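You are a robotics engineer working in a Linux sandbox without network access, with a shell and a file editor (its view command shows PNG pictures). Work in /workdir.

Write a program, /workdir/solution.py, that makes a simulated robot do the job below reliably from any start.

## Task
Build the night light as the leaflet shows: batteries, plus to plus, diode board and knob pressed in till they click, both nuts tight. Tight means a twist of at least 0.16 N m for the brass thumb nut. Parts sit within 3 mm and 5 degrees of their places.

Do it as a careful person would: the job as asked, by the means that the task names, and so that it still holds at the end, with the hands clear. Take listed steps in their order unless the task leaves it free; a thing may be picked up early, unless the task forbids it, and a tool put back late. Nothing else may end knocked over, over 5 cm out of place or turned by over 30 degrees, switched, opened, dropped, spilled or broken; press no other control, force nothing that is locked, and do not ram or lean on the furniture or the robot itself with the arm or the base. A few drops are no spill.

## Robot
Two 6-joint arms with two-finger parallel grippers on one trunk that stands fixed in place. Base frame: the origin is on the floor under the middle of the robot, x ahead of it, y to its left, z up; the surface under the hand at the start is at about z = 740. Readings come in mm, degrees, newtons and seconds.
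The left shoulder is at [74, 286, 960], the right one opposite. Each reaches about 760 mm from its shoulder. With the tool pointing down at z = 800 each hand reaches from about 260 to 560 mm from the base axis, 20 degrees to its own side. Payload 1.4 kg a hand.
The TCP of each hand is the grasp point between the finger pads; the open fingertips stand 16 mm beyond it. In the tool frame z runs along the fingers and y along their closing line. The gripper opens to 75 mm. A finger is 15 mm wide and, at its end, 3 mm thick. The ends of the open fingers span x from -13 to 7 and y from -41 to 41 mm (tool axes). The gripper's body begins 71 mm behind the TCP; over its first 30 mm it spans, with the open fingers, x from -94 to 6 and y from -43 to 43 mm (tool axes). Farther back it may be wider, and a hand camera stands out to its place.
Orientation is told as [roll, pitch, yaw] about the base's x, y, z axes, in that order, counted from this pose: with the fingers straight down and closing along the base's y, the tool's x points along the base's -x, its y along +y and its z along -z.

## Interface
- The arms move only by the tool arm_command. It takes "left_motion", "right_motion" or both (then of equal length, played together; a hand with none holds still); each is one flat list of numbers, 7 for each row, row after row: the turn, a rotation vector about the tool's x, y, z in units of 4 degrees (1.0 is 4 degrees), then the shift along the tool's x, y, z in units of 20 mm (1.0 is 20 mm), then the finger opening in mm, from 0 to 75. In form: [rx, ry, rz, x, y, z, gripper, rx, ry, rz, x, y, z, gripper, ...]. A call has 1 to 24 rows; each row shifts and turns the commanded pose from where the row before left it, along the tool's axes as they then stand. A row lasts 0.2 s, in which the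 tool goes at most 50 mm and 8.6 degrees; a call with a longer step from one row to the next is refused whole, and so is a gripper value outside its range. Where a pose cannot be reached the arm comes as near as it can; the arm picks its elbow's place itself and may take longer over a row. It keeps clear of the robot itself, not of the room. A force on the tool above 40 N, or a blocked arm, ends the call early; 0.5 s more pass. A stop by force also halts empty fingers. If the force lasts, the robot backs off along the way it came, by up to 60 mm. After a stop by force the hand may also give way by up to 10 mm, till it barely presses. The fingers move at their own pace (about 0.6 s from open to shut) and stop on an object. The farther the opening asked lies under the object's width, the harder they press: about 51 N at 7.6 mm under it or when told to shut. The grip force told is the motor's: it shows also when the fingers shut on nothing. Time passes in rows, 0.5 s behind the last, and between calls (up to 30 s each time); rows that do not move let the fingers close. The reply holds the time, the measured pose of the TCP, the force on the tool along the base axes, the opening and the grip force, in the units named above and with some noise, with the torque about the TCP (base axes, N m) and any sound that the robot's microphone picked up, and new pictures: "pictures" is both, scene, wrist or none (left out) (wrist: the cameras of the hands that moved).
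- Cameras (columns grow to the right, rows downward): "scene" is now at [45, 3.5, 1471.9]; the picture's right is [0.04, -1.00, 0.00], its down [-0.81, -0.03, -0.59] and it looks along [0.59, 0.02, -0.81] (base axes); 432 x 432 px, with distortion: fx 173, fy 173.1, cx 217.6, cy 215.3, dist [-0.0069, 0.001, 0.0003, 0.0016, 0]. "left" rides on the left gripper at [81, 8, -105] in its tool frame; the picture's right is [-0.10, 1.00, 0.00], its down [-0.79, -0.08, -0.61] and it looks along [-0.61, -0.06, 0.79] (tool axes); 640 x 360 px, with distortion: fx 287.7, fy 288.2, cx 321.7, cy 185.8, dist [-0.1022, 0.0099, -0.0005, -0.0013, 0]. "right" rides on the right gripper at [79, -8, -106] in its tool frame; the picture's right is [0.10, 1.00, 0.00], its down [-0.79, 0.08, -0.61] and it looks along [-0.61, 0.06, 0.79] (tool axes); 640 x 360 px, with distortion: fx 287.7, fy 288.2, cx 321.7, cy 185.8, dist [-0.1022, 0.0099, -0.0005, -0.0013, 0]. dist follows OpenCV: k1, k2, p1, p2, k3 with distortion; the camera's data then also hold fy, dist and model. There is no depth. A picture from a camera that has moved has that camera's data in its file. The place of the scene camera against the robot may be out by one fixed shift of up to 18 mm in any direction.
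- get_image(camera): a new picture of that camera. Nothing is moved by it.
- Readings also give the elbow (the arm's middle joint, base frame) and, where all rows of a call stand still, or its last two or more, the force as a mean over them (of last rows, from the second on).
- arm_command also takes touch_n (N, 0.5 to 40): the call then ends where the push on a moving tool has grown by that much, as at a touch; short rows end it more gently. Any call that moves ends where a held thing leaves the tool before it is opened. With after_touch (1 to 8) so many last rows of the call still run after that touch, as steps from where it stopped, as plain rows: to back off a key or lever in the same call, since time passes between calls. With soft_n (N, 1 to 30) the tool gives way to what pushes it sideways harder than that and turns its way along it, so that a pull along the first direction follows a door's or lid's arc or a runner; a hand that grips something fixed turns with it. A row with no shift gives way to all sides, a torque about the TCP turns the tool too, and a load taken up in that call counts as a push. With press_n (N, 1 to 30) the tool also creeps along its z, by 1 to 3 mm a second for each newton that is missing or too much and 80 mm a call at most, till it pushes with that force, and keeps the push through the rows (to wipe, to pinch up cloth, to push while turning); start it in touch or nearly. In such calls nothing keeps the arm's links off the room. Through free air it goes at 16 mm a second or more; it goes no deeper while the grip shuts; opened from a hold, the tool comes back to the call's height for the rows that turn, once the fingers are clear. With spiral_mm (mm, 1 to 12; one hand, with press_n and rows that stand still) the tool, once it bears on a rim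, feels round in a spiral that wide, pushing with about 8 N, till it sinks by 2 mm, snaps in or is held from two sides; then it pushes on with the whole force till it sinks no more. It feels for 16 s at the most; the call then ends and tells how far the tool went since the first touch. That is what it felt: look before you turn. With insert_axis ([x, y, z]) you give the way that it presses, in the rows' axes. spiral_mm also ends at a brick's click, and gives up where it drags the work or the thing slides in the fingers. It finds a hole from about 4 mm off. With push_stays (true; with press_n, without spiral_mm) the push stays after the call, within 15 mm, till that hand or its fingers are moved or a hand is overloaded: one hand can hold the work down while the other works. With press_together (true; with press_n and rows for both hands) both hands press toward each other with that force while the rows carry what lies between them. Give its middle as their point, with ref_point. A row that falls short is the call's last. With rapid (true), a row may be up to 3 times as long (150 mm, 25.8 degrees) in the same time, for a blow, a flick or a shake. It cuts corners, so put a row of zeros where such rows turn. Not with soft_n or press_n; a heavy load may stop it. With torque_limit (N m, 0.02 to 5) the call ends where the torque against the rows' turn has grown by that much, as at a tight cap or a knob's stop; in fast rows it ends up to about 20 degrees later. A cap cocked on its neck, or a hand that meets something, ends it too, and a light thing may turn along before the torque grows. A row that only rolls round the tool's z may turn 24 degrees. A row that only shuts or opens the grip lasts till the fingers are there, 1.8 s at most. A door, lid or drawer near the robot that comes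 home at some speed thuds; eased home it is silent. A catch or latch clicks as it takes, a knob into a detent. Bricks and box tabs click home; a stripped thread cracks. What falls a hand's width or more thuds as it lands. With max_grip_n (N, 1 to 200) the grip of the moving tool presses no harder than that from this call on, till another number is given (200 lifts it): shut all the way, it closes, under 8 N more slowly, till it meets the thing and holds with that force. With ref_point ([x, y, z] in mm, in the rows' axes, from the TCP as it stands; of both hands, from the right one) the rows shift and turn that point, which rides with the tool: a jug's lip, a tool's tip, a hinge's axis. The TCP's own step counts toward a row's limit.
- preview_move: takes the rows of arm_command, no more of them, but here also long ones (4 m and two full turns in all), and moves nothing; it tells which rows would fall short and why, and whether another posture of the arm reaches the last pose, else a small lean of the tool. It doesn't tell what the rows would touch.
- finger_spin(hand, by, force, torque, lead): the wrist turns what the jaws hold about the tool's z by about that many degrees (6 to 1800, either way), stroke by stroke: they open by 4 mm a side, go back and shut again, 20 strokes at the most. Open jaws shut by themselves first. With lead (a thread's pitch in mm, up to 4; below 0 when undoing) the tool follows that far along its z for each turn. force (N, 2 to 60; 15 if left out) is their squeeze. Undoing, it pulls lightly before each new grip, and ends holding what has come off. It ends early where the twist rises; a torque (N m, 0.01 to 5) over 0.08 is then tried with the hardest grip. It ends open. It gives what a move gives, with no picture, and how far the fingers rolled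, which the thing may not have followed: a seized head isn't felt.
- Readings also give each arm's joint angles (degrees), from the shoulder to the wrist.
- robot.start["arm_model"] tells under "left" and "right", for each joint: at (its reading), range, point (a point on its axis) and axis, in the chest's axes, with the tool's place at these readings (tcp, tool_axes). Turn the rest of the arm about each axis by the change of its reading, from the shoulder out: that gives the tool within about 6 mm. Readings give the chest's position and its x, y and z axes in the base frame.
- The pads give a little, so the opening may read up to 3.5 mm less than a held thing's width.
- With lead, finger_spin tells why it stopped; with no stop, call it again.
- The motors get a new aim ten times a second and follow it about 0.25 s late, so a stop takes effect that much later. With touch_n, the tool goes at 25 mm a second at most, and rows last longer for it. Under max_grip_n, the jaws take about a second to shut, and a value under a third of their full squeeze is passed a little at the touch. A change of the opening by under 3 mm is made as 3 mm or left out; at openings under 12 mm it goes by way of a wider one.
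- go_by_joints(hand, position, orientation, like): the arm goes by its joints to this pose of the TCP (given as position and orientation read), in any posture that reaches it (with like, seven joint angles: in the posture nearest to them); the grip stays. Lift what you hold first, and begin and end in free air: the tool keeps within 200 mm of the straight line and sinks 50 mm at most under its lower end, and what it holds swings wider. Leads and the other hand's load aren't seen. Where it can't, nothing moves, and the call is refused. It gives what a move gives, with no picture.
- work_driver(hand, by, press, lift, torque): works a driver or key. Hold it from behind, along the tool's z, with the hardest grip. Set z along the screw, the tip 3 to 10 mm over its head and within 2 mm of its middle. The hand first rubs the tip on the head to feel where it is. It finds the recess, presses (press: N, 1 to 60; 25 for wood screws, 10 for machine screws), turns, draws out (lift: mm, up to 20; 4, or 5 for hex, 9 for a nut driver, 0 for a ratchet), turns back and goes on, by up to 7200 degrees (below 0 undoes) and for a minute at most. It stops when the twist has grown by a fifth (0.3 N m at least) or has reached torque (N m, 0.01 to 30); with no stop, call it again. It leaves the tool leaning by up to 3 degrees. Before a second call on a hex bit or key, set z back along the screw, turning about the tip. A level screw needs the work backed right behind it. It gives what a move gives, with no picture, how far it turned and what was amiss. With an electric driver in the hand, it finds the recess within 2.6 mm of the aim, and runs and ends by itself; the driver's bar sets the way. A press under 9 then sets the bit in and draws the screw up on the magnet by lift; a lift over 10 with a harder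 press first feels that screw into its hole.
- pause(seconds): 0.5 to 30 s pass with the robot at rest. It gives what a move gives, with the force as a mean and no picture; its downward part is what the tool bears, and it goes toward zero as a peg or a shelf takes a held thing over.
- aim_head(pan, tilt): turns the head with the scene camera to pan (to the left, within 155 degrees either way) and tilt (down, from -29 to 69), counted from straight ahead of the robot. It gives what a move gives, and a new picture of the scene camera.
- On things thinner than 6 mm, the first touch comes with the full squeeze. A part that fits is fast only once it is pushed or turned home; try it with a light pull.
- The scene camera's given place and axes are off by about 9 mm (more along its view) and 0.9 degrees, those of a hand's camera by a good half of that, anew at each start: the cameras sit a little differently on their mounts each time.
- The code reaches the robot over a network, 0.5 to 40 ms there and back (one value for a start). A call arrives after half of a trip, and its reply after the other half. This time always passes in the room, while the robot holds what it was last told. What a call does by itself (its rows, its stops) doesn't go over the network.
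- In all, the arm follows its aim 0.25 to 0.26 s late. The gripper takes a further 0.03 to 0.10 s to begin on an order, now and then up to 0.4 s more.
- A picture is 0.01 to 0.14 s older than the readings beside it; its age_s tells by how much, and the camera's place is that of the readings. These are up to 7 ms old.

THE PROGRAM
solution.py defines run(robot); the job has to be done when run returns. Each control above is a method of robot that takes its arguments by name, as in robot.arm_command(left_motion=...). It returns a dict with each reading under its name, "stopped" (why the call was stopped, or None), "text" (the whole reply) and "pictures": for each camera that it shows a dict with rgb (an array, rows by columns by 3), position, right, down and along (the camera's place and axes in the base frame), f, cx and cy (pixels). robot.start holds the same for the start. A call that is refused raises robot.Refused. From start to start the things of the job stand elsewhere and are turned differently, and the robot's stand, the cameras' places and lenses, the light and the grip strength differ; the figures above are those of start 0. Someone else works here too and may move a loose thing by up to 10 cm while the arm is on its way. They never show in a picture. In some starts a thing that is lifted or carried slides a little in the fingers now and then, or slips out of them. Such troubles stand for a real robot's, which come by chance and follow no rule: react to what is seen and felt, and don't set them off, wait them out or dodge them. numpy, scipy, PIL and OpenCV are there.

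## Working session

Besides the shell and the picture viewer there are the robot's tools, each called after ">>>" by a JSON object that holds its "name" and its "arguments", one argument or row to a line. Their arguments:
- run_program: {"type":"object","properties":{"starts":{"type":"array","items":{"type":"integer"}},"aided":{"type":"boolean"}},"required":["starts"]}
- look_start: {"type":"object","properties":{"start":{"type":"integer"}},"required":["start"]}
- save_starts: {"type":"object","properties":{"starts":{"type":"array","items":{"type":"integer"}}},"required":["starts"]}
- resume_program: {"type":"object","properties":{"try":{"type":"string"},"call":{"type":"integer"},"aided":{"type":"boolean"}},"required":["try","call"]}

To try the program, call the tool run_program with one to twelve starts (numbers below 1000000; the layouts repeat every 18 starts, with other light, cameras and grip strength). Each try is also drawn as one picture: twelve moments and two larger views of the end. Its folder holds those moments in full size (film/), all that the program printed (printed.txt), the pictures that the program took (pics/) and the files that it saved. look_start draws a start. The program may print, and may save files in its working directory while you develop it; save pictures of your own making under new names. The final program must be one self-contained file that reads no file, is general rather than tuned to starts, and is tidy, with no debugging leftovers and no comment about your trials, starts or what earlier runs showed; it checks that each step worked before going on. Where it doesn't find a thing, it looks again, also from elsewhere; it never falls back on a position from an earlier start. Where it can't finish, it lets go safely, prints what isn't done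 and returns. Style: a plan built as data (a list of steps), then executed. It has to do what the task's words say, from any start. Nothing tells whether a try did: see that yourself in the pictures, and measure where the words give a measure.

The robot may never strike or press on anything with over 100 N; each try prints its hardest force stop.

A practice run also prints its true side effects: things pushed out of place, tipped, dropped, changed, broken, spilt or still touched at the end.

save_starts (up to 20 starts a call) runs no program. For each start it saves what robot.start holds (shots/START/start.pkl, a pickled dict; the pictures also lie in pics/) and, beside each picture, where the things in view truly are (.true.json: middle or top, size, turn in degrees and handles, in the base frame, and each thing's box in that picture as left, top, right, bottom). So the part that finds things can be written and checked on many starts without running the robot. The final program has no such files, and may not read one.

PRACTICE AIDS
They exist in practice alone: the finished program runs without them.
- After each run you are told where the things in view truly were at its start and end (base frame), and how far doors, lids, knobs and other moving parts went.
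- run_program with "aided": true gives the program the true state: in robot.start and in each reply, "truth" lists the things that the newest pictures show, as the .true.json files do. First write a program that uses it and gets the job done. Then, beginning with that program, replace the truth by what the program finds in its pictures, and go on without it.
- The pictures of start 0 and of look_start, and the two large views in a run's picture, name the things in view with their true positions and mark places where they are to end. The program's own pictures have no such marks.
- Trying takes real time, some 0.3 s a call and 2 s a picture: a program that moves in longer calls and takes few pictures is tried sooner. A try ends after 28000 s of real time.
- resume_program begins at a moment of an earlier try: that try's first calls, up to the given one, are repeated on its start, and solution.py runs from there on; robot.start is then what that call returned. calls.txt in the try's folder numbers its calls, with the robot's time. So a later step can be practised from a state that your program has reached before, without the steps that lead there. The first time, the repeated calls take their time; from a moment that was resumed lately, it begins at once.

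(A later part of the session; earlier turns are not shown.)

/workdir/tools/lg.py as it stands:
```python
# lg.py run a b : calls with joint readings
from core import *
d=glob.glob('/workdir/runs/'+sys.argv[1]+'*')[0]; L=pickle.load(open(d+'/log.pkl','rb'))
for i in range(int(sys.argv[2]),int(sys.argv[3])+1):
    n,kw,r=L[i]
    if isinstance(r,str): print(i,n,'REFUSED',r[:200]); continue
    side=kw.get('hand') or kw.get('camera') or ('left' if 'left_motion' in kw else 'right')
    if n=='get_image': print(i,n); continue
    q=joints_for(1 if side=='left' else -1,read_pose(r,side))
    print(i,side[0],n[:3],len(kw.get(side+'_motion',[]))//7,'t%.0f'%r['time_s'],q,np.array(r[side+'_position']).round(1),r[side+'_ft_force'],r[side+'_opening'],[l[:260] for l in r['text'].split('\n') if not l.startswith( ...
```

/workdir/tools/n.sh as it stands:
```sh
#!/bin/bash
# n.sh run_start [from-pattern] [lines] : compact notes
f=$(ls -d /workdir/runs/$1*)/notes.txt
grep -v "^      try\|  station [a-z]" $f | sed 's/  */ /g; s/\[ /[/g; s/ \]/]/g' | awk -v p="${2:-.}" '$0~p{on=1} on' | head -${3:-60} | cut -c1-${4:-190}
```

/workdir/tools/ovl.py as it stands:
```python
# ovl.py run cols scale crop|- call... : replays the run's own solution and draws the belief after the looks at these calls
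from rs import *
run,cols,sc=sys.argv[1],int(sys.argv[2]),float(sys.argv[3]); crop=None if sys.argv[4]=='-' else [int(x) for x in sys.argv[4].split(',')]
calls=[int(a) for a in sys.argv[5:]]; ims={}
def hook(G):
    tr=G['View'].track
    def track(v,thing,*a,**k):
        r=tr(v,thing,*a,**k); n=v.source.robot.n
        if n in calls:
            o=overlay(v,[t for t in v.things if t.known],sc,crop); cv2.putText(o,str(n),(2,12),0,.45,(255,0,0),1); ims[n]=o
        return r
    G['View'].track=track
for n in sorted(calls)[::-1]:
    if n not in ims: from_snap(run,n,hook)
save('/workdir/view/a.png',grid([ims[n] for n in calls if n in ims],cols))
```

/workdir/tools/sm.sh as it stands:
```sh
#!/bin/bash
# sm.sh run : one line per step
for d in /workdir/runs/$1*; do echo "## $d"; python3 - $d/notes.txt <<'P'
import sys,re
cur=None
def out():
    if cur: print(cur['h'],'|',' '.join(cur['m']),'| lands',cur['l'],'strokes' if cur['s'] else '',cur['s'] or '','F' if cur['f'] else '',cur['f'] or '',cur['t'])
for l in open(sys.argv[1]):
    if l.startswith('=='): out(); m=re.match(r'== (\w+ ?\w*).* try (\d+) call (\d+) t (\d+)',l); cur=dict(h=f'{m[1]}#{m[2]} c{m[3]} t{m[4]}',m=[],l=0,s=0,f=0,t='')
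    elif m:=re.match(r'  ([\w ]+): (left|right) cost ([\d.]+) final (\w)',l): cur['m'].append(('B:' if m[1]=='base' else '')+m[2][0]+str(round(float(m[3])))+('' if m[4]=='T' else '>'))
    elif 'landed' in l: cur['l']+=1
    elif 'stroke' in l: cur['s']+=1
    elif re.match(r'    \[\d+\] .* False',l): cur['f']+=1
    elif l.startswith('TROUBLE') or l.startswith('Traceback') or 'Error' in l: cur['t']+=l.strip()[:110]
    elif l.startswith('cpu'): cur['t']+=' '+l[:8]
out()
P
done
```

```bash
cd /workdir; for d in runs/032*; do echo $d $(stat -c '%y' $d/solution.py $d/notes.txt 2>/dev/null| cut -c12-19) $(tail -1 $d/calls.txt | cut -c1-20) $(grep cpu $d/notes.txt 2>/dev/null); done; tools/sm.sh 032 | sed 's/  */ /g' | cut -c1-150
```

```text
runs/032_start107 11:31:00 12:17:52 1124 1696.3 s arm_co cpu 317.192782949
runs/032_start31 11:30:59 12:06:17 690 1161.0 s arm_com cpu 325.120195936
runs/032_start36 11:31:01 12:54:34 2757 3274.4 s arm_co cpu 371.900369583
runs/032_start38 11:30:19 11:53:34 266 606.3 s arm_comm cpu 398.029276719
runs/032_start40 11:31:01 12:20:02 1330 1867.7 s arm_co cpu 340.685530588
runs/032_start43 11:30:20 12:09:11 940 1427.8 s arm_com cpu 294.644718602
runs/032_start45 11:30:20 12:03:40 728 1174.2 s arm_com cpu 269.837282028
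runs/032_start48 11:30:20 11:58:49 393 962.9 s arm_comm cpu 444.643349895
## /workdir/runs/032_start107
first battery#0 c0 t0 | B:l0 r10> r2 | lands 1 
second battery#0 c104 t210 | r14> r2 | lands 1 
diode board#0 c153 t283 | r0 | lands 1 
walnut frame#0 c185 t340 | l1 | lands 1 
white frame#0 c220 t407 | l1 | lands 2 
top plate#0 c272 t481 | l2 | lands 1 
first nut#0 c306 t542 | r2 | lands 1 strokes 12 
second nut#0 c410 t724 | r1 | lands 1 strokes 12 TROUBLE call 510: the right arm has stopped short: out of reach
second nut#1 c510 t898 | | lands 0 strokes 2 TROUBLE call 527: the right arm has stopped short: out of reach
second nut#2 c527 t920 | | lands 0 strokes 2 TROUBLE call 544: the right arm has stopped short: out of reach
second nut#3 c544 t944 | | lands 0 strokes 2 
knob#0 c601 t1077 | l0 | lands 1 
orange pane#0 c639 t1141 | r0 | lands 9 TROUBLE call 887: the orange pane does not find its way into its place
orange pane#1 c887 t1404 | | lands 5 
green pane#0 c1054 t1587 | r1 | lands 1 
blue pane#0 c1086 t1635 | r1 | lands 1 F 2 cpu 317.
## /workdir/runs/032_start31
first battery#0 c0 t0 | r2 | lands 1 F 1 
second battery#0 c62 t138 | r2 | lands 1 
diode board#0 c90 t185 | r0 | lands 1 
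walnut frame#0 c125 t240 | l1 | lands 1 
white frame#0 c151 t295 | l4 | lands 0 TROUBLE call 153: the white frame has been moved
white frame#1 c153 t310 | l15> | lands 0 TROUBLE call 156: the left arm does not reach that far
white frame#2 c156 t327 | l16> l1 | lands 1 
top plate#0 c208 t416 | l2 | lands 1 
first nut#0 c248 t480 | r0 | lands 0 TROUBLE call 257: the right arm has stopped short: stopped in row 5 (right hand): the held thing left the tool
first nut#1 c257 t505 | r0 | lands 1 strokes 12 
second nut#0 c373 t696 | r17> l0 | lands 1 strokes 11 
knob#0 c492 t900 | r2 | lands 1 
orange pane#0 c528 t950 | r0 | lands 1 
green pane#0 c561 t991 | r4> r0 | lands 2 
blue pane#0 c645 t1102 | r3 | lands 1 cpu 325.
## /workdir/runs/032_start36
first battery#0 c0 t0 | r2 | lands 1 
second battery#0 c70 t143 | B:l0 r2 | lands 1 
diode board#0 c114 t227 | r0 | lands 1 
walnut frame#0 c150 t285 | l1 | lands 2 
white frame#0 c205 t366 | l15> l1 | lands 1 
top plate#0 c253 t449 | B:r5 l2 | lands 1 
first nut#0 c307 t538 | r0 | lands 8 strokes 11 
second nut#0 c513 t804 | B:l0 r13> l0 | lands 1 strokes 11 
knob#0 c641 t1019 | r0 | lands 1 
orange pane#0 c668 t1061 | B:l0 r0 | lands 1 
green pane#0 c727 t1143 | r5> r4 | lands 2 
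blue pane#0 c796 t1242 | r8 | lands 9 F 3 TROUBLE call 1086: the blue pane does not find its way into its place
blue pane#1 c1086 t1539 | | lands 6 F 1 TROUBLE call 1270: the blue pane does not find its way into its place
blue pane#2 c1270 t1740 | | lands 9 F 4 TROUBLE call 1556: the blue pane does not find its way into its place
blue pane#3 c1556 t2030 | | lands 9 F 2 TROUBLE call 1879: the blue pane does not find its way into its place
blue pane#4 c1879 t2385 | | lands 9 TROUBLE call 2158: the blue pane does not find its way into its place
blue pane#5 c2158 t2650 | | lands 9 F 1 TROUBLE call 2434: the blue pane does not find its way into its place
blue pane#6 c2434 t2910 | | lands 9 F 4 TROUBLE call 2747: the blue pane does not find its way into its place cpu 371.
## /workdir/runs/032_start38
first battery#0 c0 t0 | B:l0 r10> r2 | lands 1 F 1 
second battery#0 c96 t209 | r10> l2 | lands 1 
diode board#0 c143 t297 | r7 | lands 1 
walnut frame#0 c185 t359 | | lands 0 TROUBLE call 185: no arm can take the walnut frame to its place
walnut frame#1 c185 t359 | | lands 0 TROUBLE call 186: no arm can take the walnut frame to its place
walnut frame#2 c186 t370 | | lands 0 TROUBLE call 187: no arm can take the walnut frame to its place
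walnut frame#3 c187 t381 | | lands 0 F 2 TROUBLE call 226: no arm can take the walnut frame to its place
walnut frame#4 c226 t466 | | lands 0 TROUBLE call 226: no arm can take the walnut frame to its place
walnut frame#5 c226 t466 | | lands 0 TROUBLE call 226: no arm can take the walnut frame to its place
walnut frame#6 c226 t466 | | lands 0 F 2 TROUBLE call 264: no arm can take the walnut frame to its place cpu 398.
## /workdir/runs/032_start40
first battery#0 c0 t0 | B:l0 r10> | lands 0 TROUBLE call 63: the fingers have not closed on the battery
first battery#1 c63 t153 | l10> | lands 0 TROUBLE call 82: the fingers have not closed on the battery
first battery#2 c82 t201 | r10> l2 | lands 1 
second battery#0 c144 t310 | r2 | lands 2 
diode board#0 c204 t387 | r1 | lands 2 
walnut frame#0 c260 t462 | l1 | lands 1 
white frame#0 c293 t520 | l16> | lands 0 F 1 TROUBLE call 309: the white frame does not lie where it was put
white frame#1 c309 t557 | l1 | lands 1 
top plate#0 c349 t632 | l2 | lands 2 
first nut#0 c412 t721 | r8> l0 | lands 1 strokes 11 
second nut#0 c529 t910 | r0 | lands 1 strokes 11 
knob#0 c623 t1073 | r0 | lands 0 F 1 TROUBLE call 626: the knob is not where it was
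knob#1 c626 t1085 | r0 | lands 2 
orange pane#0 c699 t1176 | r2 | lands 5 F 1 
green pane#0 c849 t1331 | r2 | lands 6 
blue pane#0 c1044 t1557 | r4 | lands 9 cpu 340.
## /workdir/runs/032_start43
first battery#0 c0 t0 | B:l0 | lands 0 TROUBLE call 49: the left arm has stopped short: stopped in row 12 (left hand): the held thing left the tool; 
first battery#1 c49 t124 | l3 | lands 1 
second battery#0 c89 t189 | l2 | lands 0 TROUBLE call 98: the left arm has stopped short: stopped in row 11 (left hand): the held thing left the tool;
second battery#1 c98 t209 | l4 | lands 1 
diode board#0 c140 t279 | r4 | lands 3 
walnut frame#0 c212 t374 | l1 | lands 1 
white frame#0 c247 t432 | l20> l1 | lands 1 
top plate#0 c302 t518 | l2 | lands 0 TROUBLE call 309: the top plate has left the hand
top plate#1 c309 t534 | l5 | lands 1 
first nut#0 c346 t598 | B:l38> | lands 0 TROUBLE call 362: no arm can take the base to its place
first nut#1 c362 t623 | l4 | lands 3 TROUBLE call 439: the nut does not find its way into its place
first nut#2 c439 t725 | l0 | lands 1 strokes 11 
second nut#0 c544 t890 | r8> l0 | lands 1 strokes 11 
knob#0 c656 t1074 | l0 | lands 1 
orange pane#0 c685 t1117 | r4 | lands 1 F 1 
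green pane#0 c733 t1174 | r4> r5 | lands 4 
blue pane#0 c891 t1362 | r11 | lands 1 cpu 294.
## /workdir/runs/032_start45
first battery#0 c0 t0 | r3 | lands 1 
second battery#0 c73 t156 | r9> l2 | lands 1 
diode board#0 c125 t239 | r0 | lands 1 
walnut frame#0 c162 t298 | l1 | lands 1 F 1 
white frame#0 c204 t368 | l16> | lands 0 F 1 TROUBLE call 207: the white frame is not where it was
white frame#1 c207 t382 | l16> l1 | lands 1 F 1 
top plate#0 c266 t485 | l2 | lands 3 
first nut#0 c337 t574 | r0 | lands 1 strokes 11 
second nut#0 c435 t736 | r10> l1 | lands 1 strokes 11 
knob#0 c551 t928 | r0 | lands 1 
orange pane#0 c585 t984 | r0 | lands 1 
green pane#0 c624 t1031 | r4 | lands 1 
blue pane#0 c664 t1080 | r4> r3 | lands 1 cpu 269.
## /workdir/runs/032_start48
first battery#0 c0 t0 | B:l0 l2 | lands 1 
second battery#0 c81 t175 | l2 | lands 1 
diode board#0 c115 t222 | r1 | lands 0 TROUBLE call 126: the right arm has stopped short: stopped in row 19 (right hand): the held thing left the too
diode board#1 c126 t251 | r1 | lands 0 TROUBLE call 145: the right arm has stopped short: stopped in row 22 (right hand): the held thing left the too
diode board#2 c145 t297 | | lands 0 TROUBLE call 231: the diode board is nowhere to be seen
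diode board#3 c231 t506 | | lands 0 cpu 444.
```

```bash
cd /workdir && for r in 107 40 36; do echo "#### $r"; tools/n.sh 032_start$r "== orange" 3000 170 | grep "landed\|==\|in hand\|left \[\|pane: \|down" | sed 's/ base \[.*//' | head -48; done
```

```text
#### 107
== orange pane try 0 call 639 t 1141
 orange pane: right cost 0.0 final True gap 8.0 tool [1.5 0. 55.78 0. 0. 0.] goal [376.3 23.8 769.58 -0.05 -0.04 116.11]
 in hand [-1.61 0.16 -0.87 -0.32 0.73 0.08] 3.2 [-0.1, -0.3, -2.4]
 landed [0. 0.] [-0.44 -3.12 23.18] 5.184642945514341 TRUE [40.88 -18.83 75.] yaw 0.0 tilt 2
 landed [0. 0.] [0.17 -2.67 22.83] 4.825655254482584 TRUE [40.88 -18.83 75.] yaw 1.0 tilt 1
 landed [1.5 0.] [-1.21 0.15 12.03] -5.966046798832664 TRUE [39.96 -16.15 64.] yaw 0.0 tilt 1
 down [0.54 -1.2 5.37 0.51 -1.23 4.31]
 landed [-1.5 0.] [-1.19 0.35 16.96] -1.0386140982230216 TRUE [39.96 -16.15 69.] yaw 0.0 tilt 1
 landed [0. 0.6] [0.08 -2.41 23.18] 5.181463455747874 TRUE [40.88 -18.83 75.] yaw 1.0 tilt 2
 landed [0. -0.6] [-0.55 0.34 20.53] 2.5322652829161854 TRUE [39.96 -16.15 72.] yaw 0.0 tilt 2
 landed [3. 0.] [1.06 -2.93 23.26] 5.261711220615624 TRUE [41.78 -19.27 75.] yaw -1.0 tilt 2
 landed [-3. 0.] [-3.69 -2.78 22.63] 4.625657124876923 TRUE [37.31 -19.31 74.] yaw 1.0 tilt 1
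 landed [0. 0.] [1.06 -3.8 23.14] 5.143576059859768 TRUE [41.34 -20.17 75.] yaw 0.0 tilt 1
== orange pane try 1 call 887 t 1404
 landed [0. 0.] [0.69 0.34 20.62] 2.6151379406075677 TRUE [40.86 -16.59 73.] yaw -1.0 tilt 2
 landed [0. 0.] [-1.18 -0.05 10.69] -7.3136085125324115 TRUE [39.96 -16.15 62.] yaw 0.0 tilt 1
 down [0.64 -1.39 5.64 0.48 -1.5 3.63]
 landed [1.5 0.] [-0.3 -3.67 23.02] 5.019277709315318 TRUE [40.45 -19.73 75.] yaw 0.0 tilt 2
 landed [-1.5 0.] [-1.09 0.2 13.99] -4.011601498743104 TRUE [39.96 -16.15 66.] yaw 0.0 tilt 2
 down [0.55 -1.2 5.18 0.49 -1.23 4.14]
 landed [0. 0.6] [-1.16 0.42 14.15] -3.8488368855325206 TRUE [39.96 -16.15 66.] yaw 0.0 tilt 1
 down [0.66 -1.22 5.07 0.4 -1.36 3.71]
 left [0.19 0.02 0.03] 0.23765229768468366 TRUE [39.96 -16.15 56.] yaw 0.0 tilt 0
== green pane try 0 call 1054 t 1587
 green pane: right cost 0.6 final True gap 8.0 tool [1.5 0. 80.98 0. 0. 0.] goal [362.55 16.33 769.53 -0.13 -0.13 115.85]
 in hand [-0.17 0.38 -0.22 -0.28 -0.16 -0.02] 3.0 [-0.4, -0.7, -2.2]
 landed [0. 0.] [0.86 0.35 13.97] -4.0346349029644415 TRUE [39.81 -0.5 88.] yaw 0.0 tilt 0
 down [-0.47 0.44 -0.08 -0.31 0.52 -0.54]
 left [0.1 0.17 0.09] 0.4948180471864559 TRUE [39.81 -0.5 74.] yaw 0.0 tilt 0
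== blue pane try 0 call 1086 t 1635
 blue pane: right cost 1.2 final True gap 8.0 tool [1.5 0. 105.46 0. 0. 0.] goal [347.74 9.42 769.48 -0.14 -0.14 116.03]
 in hand [0.11 -0.29 0.49 0.63 -0.26 0.41] 3.0 [0.4, 0.3, -2.4]
 landed [0. 0.] [0.25 0.17 8.89] -9.111409589414777 TRUE [40.99 15.61 100.] yaw 0.0 tilt 1
 down [-0.29 0.56 0.32 -0.29 0.56 0.34]
 left [0.19 0.41 0.07] 0.47350157938459486 TRUE [40.09 16.05 91.] yaw 0.0 tilt 0
#### 40
== orange pane try 0 call 699 t 1176
 orange pane: right cost 2.5 final True gap 8.0 tool [-1.35 0. 56.73 0. -10. 0.] goal [343.48 114.53 769.82 -0.02 -0.02 89.76]
 in hand [2.62 0.03 1.65 -0.14 0.69 -0.01] 3.4 [-0.4, -0.3, -1.7]
 landed [0. 0.] [-0.92 -0.72 15.9] -2.099775144381553 TRUE [38. -17. 74.] yaw 0.0 tilt 1
 landed [0. 0.] [0.41 -0.09 15.55] -2.4497234449262777 TRUE [40. -17. 73.] yaw 0.0 tilt 0
 landed [1.5 0.] [0.9 1.38 16.19] -1.8093159634487819 TRUE [42. -15. 74.] yaw 1.0 tilt 1
 landed [-1.5 0.] [0.75 -0.21 15.05] -2.9482039377217433 TRUE [40. -17. 73.] yaw 0.0 tilt 0
 landed [0. 0.6] [0.78 0.01 9.85] -8.149026238870348 TRUE [40. -17. 67.] yaw 0.0 tilt 1
 down [0.17 0.71 -0.9 0.42 0.71 -0.44]
 left [0.21 0.2 0.08] 0.34597417849448775 TRUE [40. -17. 56.] yaw 0.0 tilt 0
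== green pane try 0 call 849 t 1331
 green pane: right cost 1.5 final True gap 8.0 tool [-1.35 0. 81.93 0. -10. 0.] goal [328.43 116.91 769.78 -0. -0.01 89.95]
 in hand [2.86 -0. 1.58 0.1 0.67 -0.1] 2.9 [0.8, 0.3, -2.6]
 landed [0. 0.] [2.09 -3.55 16.5] -1.4996695855292472 TRUE [42. -3. 92.] yaw 0.0 tilt 1
 landed [0. 0.] [-1.58 -0.06 14.81] -3.192154521418203 TRUE [39. -1. 90.] yaw 0.0 tilt 2
 down [0.22 -1.81 15.22 0.24 -1.81 15.12]
 landed [1.5 0.] [-1.01 -0.36 15.02] -2.9785341770849953 TRUE [39. -1. 91.] yaw 0.0 tilt 1
 landed [-1.5 0.] [-2.78 -0.11 15.14] -2.86315072003633 TRUE [37. 0. 91.] yaw 0.0 tilt 2
 landed [0. 0.6] [-1.5 -0.04 14.8] -3.1976719956492587 TRUE [38. 0. 91.] yaw 0.0 tilt 1
 down [0.27 -1.99 14.9 0.21 -1.99 14.85]
 landed [0. -0.6] [1.07 -0.06 5.4] -12.601889572505499 TRUE [41. -1. 81.] yaw 0.0 tilt 1
 down [-0.11 0.9 -1.29 0.08 0.89 -0.97]
 left [-0.02 -0.13 -0.01] 0.02415443702226063 TRUE [40. 0. 74.] yaw 0.0 tilt 0
== blue pane try 0 call 1044 t 1557
 blue pane: right cost 4.5 final True gap 8.0 tool [-9.35 0. 106.41 0. -10. 0.] goal [312.47 116.8 769.68 0.01 -0.01 89.88]
 in hand [3.48 0. 6.1 0.4 -0.4 0.23] 3.1 [-5.9, -2.0, -1.8]
 landed [0. 0.] [0.11 -2.54 22.43] 4.430625017869673 TRUE [43. 13. 109.] yaw 0.0 tilt 1
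 landed [0. 0.] [5.12 -1.09 22.73] 4.7321337846126 TRUE [45. 15. 109.] yaw 0.0 tilt 0
 landed [1.5 0.] [0.49 -0.77 22.82] 4.817116482834265 TRUE [44. 14. 109.] yaw 0.0 tilt 0
 landed [-1.5 0.] [0. -1.09 22.2] 4.202358761086842 TRUE [42. 15. 109.] yaw 0.0 tilt 1
 landed [0. 0.6] [-0.06 -0.76 22.52] 4.521692222971936 TRUE [42. 15. 109.] yaw 0.0 tilt 0
 landed [0. -0.6] [4.27 -0.44 21.87] 3.868055678059889 TRUE [47. 15. 109.] yaw 0.0 tilt 1
 landed [3. 0.] [12.02 -0.03 22.12] 4.120383496960429 TRUE [49. 16. 108.] yaw 0.0 tilt 2
 landed [-3. 0.] [0.38 -4.46 23.55] 5.553051052270419 TRUE [39. 12. 111.] yaw 2.0 tilt 2
 landed [0. 0.] [-1.36 -0.09 9.31] -8.68716572880139 TRUE [41. 15. 95.] yaw 0.0 tilt 1
 down [0.41 -0.75 4.28 0.62 -0.75 4.1]
 left [0.1 -0.16 0.02] 0.0210915195931697 TRUE [40. 15. 91.] yaw 0.0 tilt 0
#### 36
== orange pane try 0 call 668 t 1061
 in hand [0.31 0.05 1.61 0.44 0.37 -0.01] 57.8 [-0.2, -0.3, -13.7]
 orange pane: right cost 0.0 final True gap 8.0 tool [-1.5 0. 55.78 0. -0. 180.] goal [380.69 -40.04 769.8 -0. 0. -89.73]
 in hand [-0.97 0.09 -0.11 -0.83 0.59 -0.23] 3.3 [0.4, 0.3, -1.4]
 landed [0. 0.] [-0.21 0.43 10.24] -7.755255099516987 TRUE [40. -16. 67.] yaw 0.0 tilt 0
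 down [0.24 -0. -0.6 0.09 -0. -0.34]
 left [0.12 -0.1 -0.12] 0.3255834520766522 TRUE [40. -16. 56.] yaw 0.0 tilt 0
== green pane try 0 call 727 t 1143
 green pane: right cost 5.3 final False gap 8.0 tool [-1.5 -2.55 95.1 0. -14.12 179.45] goal [559.37 -357.14 745.93 -0.28 0.34 -89.85]
 green pane: right cost 3.8 final True gap 8.0 tool [-1.5 0. 80.98 0. -0. 180.] goal [397.25 -38.89 770.04 -0.01 0.01 -89.6]
 in hand [0.67 -0.27 0.8 0.3 -0.98 0.31] 3.0 [-5.0, 0.4, -1.7]
 landed [0. 0.] [3.96 0.06 16.96] -1.043028002567027 TRUE [43. 0. 92.] yaw 1.0 tilt 1
 landed [0. 0.] [-0.88 0.18 12.07] -5.932298639822463 TRUE [40. 0. 86.] yaw 0.0 tilt 1
 down [0.36 -0.16 0.21 0.16 -0.16 0.47]
 left [-0.28 0.03 0.09] 0.20138718345292062 TRUE [39. 0. 74.] yaw 0.0 tilt 0
== blue pane try 0 call 796 t 1242
 blue pane: right cost 8.0 final True gap 8.0 tool [9.45 0. 105.23 0. 30. 0.] goal [412.33 -39.19 770.06 -0.02 0.02 -89.65]
 in hand [-0.44 -0.13 4.07 0.53 -0.69 1.35] 3.1 [-0.6, 0.4, -1.9]
 landed [0. 0.] [0.46 -0.02 14.79] -3.2093778642119304 TRUE [39. 19. 109.] yaw 1.0 tilt 1
 down [5.93 10.95 21.73 5.39 11.18 15.68]
 landed [0. 0.] [6.16 -0.12 15.1] -2.8962148438072717 TRUE [46. 16. 108.] yaw 1.0 tilt 1
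 landed [1.5 0.] [4.21 -0.32 14.52] -3.4810247919382817 TRUE [43. 17. 108.] yaw 1.0 tilt 2
 landed [-1.5 0.] [3.76 -0.36 16.07] -1.93399342250693 TRUE [44. 15. 109.] yaw 1.0 tilt 1
 landed [0. 0.6] [7.59 -0.25 15.05] -2.950581147747627 TRUE [47. 16. 108.] yaw 1.0 tilt 1
 landed [0. -0.6] [1.52 0.73 15.97] -2.029546276824746 TRUE [40. 17. 109.] yaw 3.0 tilt 1
 landed [3. 0.] [1.87 -0.47 14.28] -3.721093547174675 TRUE [40. 17. 108.] yaw 1.0 tilt 2
 down [0.2 5.6 -0.15 0.51 5.6 -0.32]
 landed [-3. 0.] [1.33 0.02 15.89] -2.1141497469277937 TRUE [44. 16. 108.] yaw 1.0 tilt 1
 landed [0. 0.] [13.17 -0.96 12.13] -5.86730370517482 TRUE [45. 16. 105.] yaw 1.0 tilt 8
== blue pane try 1 call 1086 t 1539
 landed [0. 0.] [2.25 -0.59 13.06] -4.935283716406545 TRUE [49. 16. 107.] yaw 1.0 tilt 5
 down [-0.78 0.6 9.7 -0.43 0.72 14.]
 landed [0. 0.] [7.78 -1.05 11.86] -6.138825210007823 TRUE [46. 16. 105.] yaw 0.0 tilt 7
 landed [1.5 0.] [5.63 0.3 19.29] 1.2947900532198702 TRUE [46. 17. 112.] yaw 2.0 tilt 6
 landed [-1.5 0.] [-0.46 -0.3 13.72] -4.27560822193486 TRUE [44. 16. 107.] yaw 1.0 tilt 3
 down [-0.82 -1.66 12.37 -0.29 -1.62 14.67]
 landed [0. 0.6] [0.94 0.19 19.27] 1.2693935838940007 TRUE [42. 17. 112.] yaw 2.0 tilt 5
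 landed [0. -0.6] [2.05 -0.3 12.6] -5.403453191732908 TRUE [49. 16. 107.] yaw 1.0 tilt 5
 down [-0.45 11.76 15.17 -0.86 11.97 9.37]
== blue pane try 2 call 1270 t 1740
 landed [0. 0.] [0.06 0.29 20.09] 2.085272265516622 TRUE [39. 18. 114.] yaw 2.0 tilt 8
 landed [0. 0.] [8.17 -0.98 12.2] -5.803556639548148 TRUE [49. 16. 106.] yaw 0.0 tilt 5
 landed [1.5 0.] [0.24 0.27 14.95] -3.0548054708813623 TRUE [45. 16. 109.] yaw 2.0 tilt 3
 down [-0.14 12.57 19.44 -0.99 13.16 9.85]
 landed [-1.5 0.] [2.68 -0.41 10.5] -7.500910188522923 TRUE [45. 17. 106.] yaw 1.0 tilt 6
 down [-0.49 9.24 14.01 -0.44 9.32 10.38]
 landed [0. 0.6] [-5.22 3.7 24.29] 6.287202006019882 TRUE [43. 18. 113.] yaw 1.0 tilt 7
 landed [0. -0.6] [-1.67 -0.6 16.47] -1.5302208432871538 TRUE [44. 16. 106.] yaw 1.0 tilt 6
```

```bash
cd /workdir && tools/n.sh 032_start107 "== orange" 44 170 | grep -v "diode b"; tools/n.sh 032_start40 "== blue" 36 170 | grep -v "diode b"; tools/n.sh 032_start36 "== blue" 45 170 | grep -v "diode b"
```

```text
== orange pane try 0 call 639 t 1141
 station 319 [379.56 -19.16 743.03 -0.05 -0.04 116.11] [3.23 3.23]
 orange pane: right cost 0.0 final True gap 8.0 tool [1.5 0. 55.78 0. 0. 0.] goal [376.3 23.8 769.58 -0.05 -0.04 116.11]
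 [644] pane board True 1.00/85/1.2 slip 0 
 [644] orange pane True 0.89/39/1.3 slip 0 
 [645] pane board True 0.99/87/0.7 slip 0 
 [645] orange pane True 0.88/36/1.0 slip 0 
 steer 0 miss 2.18 [0. 0. 0. 0.14 0.66 0.]
 grasp err [0.25 0.1 0.84 -0.16 0.22 -0.23]
 [649] pane board True 0.99/93/1.3 slip 0 
 [649] orange pane True 0.82/31/1.6 slip 0 
 in hand [-1.61 0.16 -0.87 -0.32 0.73 0.08] 3.2 [-0.1, -0.3, -2.4]
 [652] base True 1.00/398/0.9 slip 0 
 [652] orange pane True 0.93/37/1.7 slip 0 
 [654] base True 1.00/363/1.1 slip 0 
 [654] orange pane True 0.95/36/1.8 slip 0 
 steer 4 miss 0.05 [0. 0.92 0. -0. 0.01 0.03]
 [659] base True 0.97/350/2.3 slip 0 
 [659] orange pane True 1.00/39/1.4 slip 0 
 steer 4 miss 0.33 [0. 0.89 0. 0.06 -0.03 -0.01]
 [664] base True 0.99/358/1.3 slip 0 
 [664] orange pane True 0.92/35/1.3 slip 0 
 steer 1 miss 0.23 [0. 0.89 0. -0.03 0.03 -0.02]
 [666] base True 0.98/353/1.2 slip 0 
 [666] orange pane True 0.97/38/1.7 slip 0 
 steer 2 miss 0.23 [0. 0.85 0. -0.04 0.01 -0.03]
 hover [1.05 -2.06 24.51] 6.509911640851627 [50. 50. 63. 67. 89. -63.] [-0.09 -0.19 0.08 -0.1 0.05 0.22]
 sunk [0.28 -1.75 22.54] 4.542350094511292 [-4.1, -3.8, 5.0]
 rubbed [-0.64 -2.16 22.41] 4.408748068266917 [-2.4, -1.7, 5.6]
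 [671] base True 0.99/358/0.6 slip 0 
 [671] orange pane True 1.00/38/1.4 slip 0 
 landed [0. 0.] [-0.44 -3.12 23.18] 5.184642945514341 TRUE [40.88 -18.83 75.] yaw 0.0 tilt 2 base [380.0, -19.0, 769.0] 116.0
 [675] base True 0.97/353/0.8 slip 0 
 [675] orange pane True 1.00/39/1.7 slip 0 
 steer 5 miss 1.44 [0. 0.84 0. -0.02 -0.37 0.01]
 [681] base True 0.99/357/1.4 slip 0 
== blue pane try 0 call 1044 t 1557
 blue pane: right cost 4.5 final True gap 8.0 tool [-9.35 0. 106.41 0. -10. 0.] goal [312.47 116.8 769.68 0.01 -0.01 89.88]
 [1047] pane board True 1.00/132/2.0 slip 0 
 [1047] blue pane True 0.81/69/1.9 slip 0 
 [1048] pane board True 1.00/121/2.4 slip 0 
 [1048] blue pane True 0.86/51/1.5 slip 0 
 steer 0 miss 2.38 [0. 0. 0. 0.51 -0.15 0.]
 grasp err [-0.56 2.22 -3.9 -0.6 0.27 0.17]
 [1054] pane board True 1.00/126/1.1 slip 0 
 [1054] blue pane True 0.90/38/1.4 slip 0 
 in hand [3.48 0. 6.1 0.4 -0.4 0.23] 3.1 [-5.9, -2.0, -1.8]
 [1057] base True 0.95/219/0.5 slip 0 
 [1057] blue pane True 0.97/39/1.4 slip 0 
 [1061] base True 0.91/225/1.6 slip 0 
 [1061] blue pane True 0.97/75/2.3 slip 0 
 steer 5 miss 1.48 [0. 2.05 0. -0.23 -0.05 0.01]
 [1068] base True 0.91/217/0.6 slip 0 
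 [1068] blue pane True 0.96/74/2.4 slip 0 
 steer 2 miss 0.32 [0. 0.75 0. -0.04 -0.04 0.02]
 [1071] base True 0.90/212/1.3 slip 0 
 [1071] blue pane True 0.46/35/1.5 slip 0 
 steer 4 miss 0.22 [0. 0.85 0. 0. -0.03 0.04]
 [1076] base True 0.91/217/1.3 slip 0 
 [1076] blue pane True 0.83/35/2.3 slip 0 
 steer 3 miss 0.15 [0. 0.94 0. 0.02 -0.01 0.02]
 hover [2.43 -1.34 25.51] 7.514678439875823 [60. 48. 51. 67. 83. -26.] [0.03 -0.63 -0.07 -0.02 0.07 -0.05]
 sunk [1.5 -0.1 22.14] 4.140425673189341 [-2.2, -6.2, 1.9]
 rubbed [1.9 -0.33 21.71] 3.706733620073763 [-2.0, -4.1, 3.1]
 [1082] base True 0.92/224/1.1 slip 0 
 [1082] blue pane True 0.65/30/1.8 slip 0 
== blue pane try 0 call 796 t 1242
 blue pane: right cost 8.0 final True gap 8.0 tool [9.45 0. 105.23 0. 30. 0.] goal [412.33 -39.19 770.06 -0.02 0.02 -89.65]
 [799] pane board True 1.00/152/1.9 slip 0 
 [799] blue pane True 1.00/102/1.2 slip 0 
 [800] pane board True 1.00/124/1.7 slip 0 
 [800] blue pane True 1.00/102/1.1 slip 0 
 steer 0 miss 1.57 [0. 0. 0. -0.38 -0.29 0.]
 grasp err [1.13 1.12 -3.13 -0.37 0.01 -0.18]
 [806] pane board True 1.00/128/1.4 slip 0 
 [806] blue pane True 1.00/65/2.4 slip 0 
 in hand [-0.44 -0.13 4.07 0.53 -0.69 1.35] 3.1 [-0.6, 0.4, -1.9]
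 [808] base True 0.87/269/1.3 slip 0 
 [808] blue pane True 0.89/57/4.1 slip 0 
 [810] base True 0.95/297/1.9 slip 0 
 [810] blue pane True 0.79/49/2.0 slip 0 
 steer 5 miss 0.32 [0. 0.7 0. 0.04 -0.05 -0.]
 [816] base True 0.95/311/1.5 slip 0 
 [816] blue pane True 0.80/51/2.8 slip 0 
 steer 3 miss 0.38 [0. 0.26 0. 0.03 0.09 0.05]
 [821] base True 0.95/267/1.0 slip 0 
 [821] blue pane True 0.85/55/2.5 slip 0 
 steer 2 miss 0.45 [0. 0.66 0. -0.05 -0.09 0.01]
 [824] base True 0.97/281/2.3 slip 0 
 [824] blue pane True 0.69/43/2.0 slip 0 
 steer 5 miss 0.40 [0. 1.59 0. 0.04 -0.07 -0.06]
 hover [-1.38 4.52 29.25] 11.245097103179958 [19. 27. 100. 42. 58. 106.] [-0.25 -0.18 -0.49 0.03 -0.37 -0.24]
 sunk [0.28 -1.32 15.03] -2.9714625411093465 [-3.3, 0.6, 1.7]
 rubbed [0.53 -1.01 14.56] -3.4421999079428787 [-2.5, -0.3, 4.8]
 [832] base True 0.95/293/1.1 slip 0 
 [832] blue pane True 0.83/52/2.6 slip 0 
 landed [0. 0.] [0.46 -0.02 14.79] -3.2093778642119304 TRUE [39. 19. 109.] yaw 1.0 tilt 1 base [396.0, 1.0, 769.0] -90.0
 lowered [-6.52 2.93 17.67] [2.4, -1.5, 5.7]
 lowered [-6.12 3.93 16.66] [-1.4, -2.6, 8.9]
 lowered [-6.53 4.26 16.6] [-1.2, -3.4, 11.0]
 lowered [-5.9 4.48 16.27] [-2.5, -0.6, 8.1]
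 lowered [-5.24 4.38 16.19] [-1.7, -0.3, 8.6]
 [838] base True 0.95/286/0.6 slip 0 
 [838] blue pane True 0.94/60/2.1 slip 0 
```

```bash
cd /workdir && python3 tools/ovl.py 032_start107 4 3 240,0,400,230 645 649 652 654 666 671; cp view/a.png view/b.png; python3 tools/lg.py 032_start107 645 656
```

```text
645 r arm 6 t1156 [ -1.48  32.5  100.66  48.46  89.03  88.79] [ 435.  -262.9  819.4] [0.0, -0.3, 1.1] 20.5 
646 r arm 5 t1157 [ -1.73  34.81 102.31  44.42  89.06  87.55] [ 434.3 -264.6  798.6] [0.7, 0.7, 1.1] 20.5 
647 r arm 2 t1158 [ -1.75  34.77 102.32  44.46  88.87  87.51] [ 434.2 -264.2  799. ] [0.4, 0.1, 0.2] 3.2 
648 r arm 2 t1159 [ -1.75  34.77 102.32  44.46  88.87  87.51] [ 434.2 -264.2  799. ] [0.8, 0.2, 1.5] 3.2 
649 r arm 8 t1162 [ -1.63  32.65 100.16  49.94  88.81  87.71] [ 430.9 -263.1  820.8] [-0.1, -0.3, -2.4] 3.2 
650 r go_ 0 t1162 [ -1.64  32.5  100.23  49.92  88.8   87.7 ] [ 430.9 -263.2  821.5] [1.0, 0.1, -1.9] 3.2 
651 r arm 24 t1168 [ 40.22  40.2   67.7   67.63  88.04 -34.16] [396.4 -40.4 900.3] [-3.3, -1.3, -0.7] 3.2 
652 r arm 9 t1170 [ 49.86  48.86  61.88  70.36  87.92 -64.39] [372.9  18.9 861.8] [-3.3, -3.4, -0.6] 3.0 
653 r arm 4 t1172 [ 50.02  49.63  63.16  66.91  88.8  -62.08] [376.8  22.8 850.2] [-0.2, 0.4, 2.3] 3.0 
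654 get_image
655 r arm 2 t1173 [ 49.87  49.54  63.18  67.26  89.11 -62.43] [377.7  20.4 851.1] [-0.8, -1.2, -1.2] 3.0 
656 r arm 2 t1174 [ 49.82  49.63  63.02  67.79  89.1  -62.79] [377.2  19.  851.3] [0.3, 0.3, -0.2] 3.0 
```

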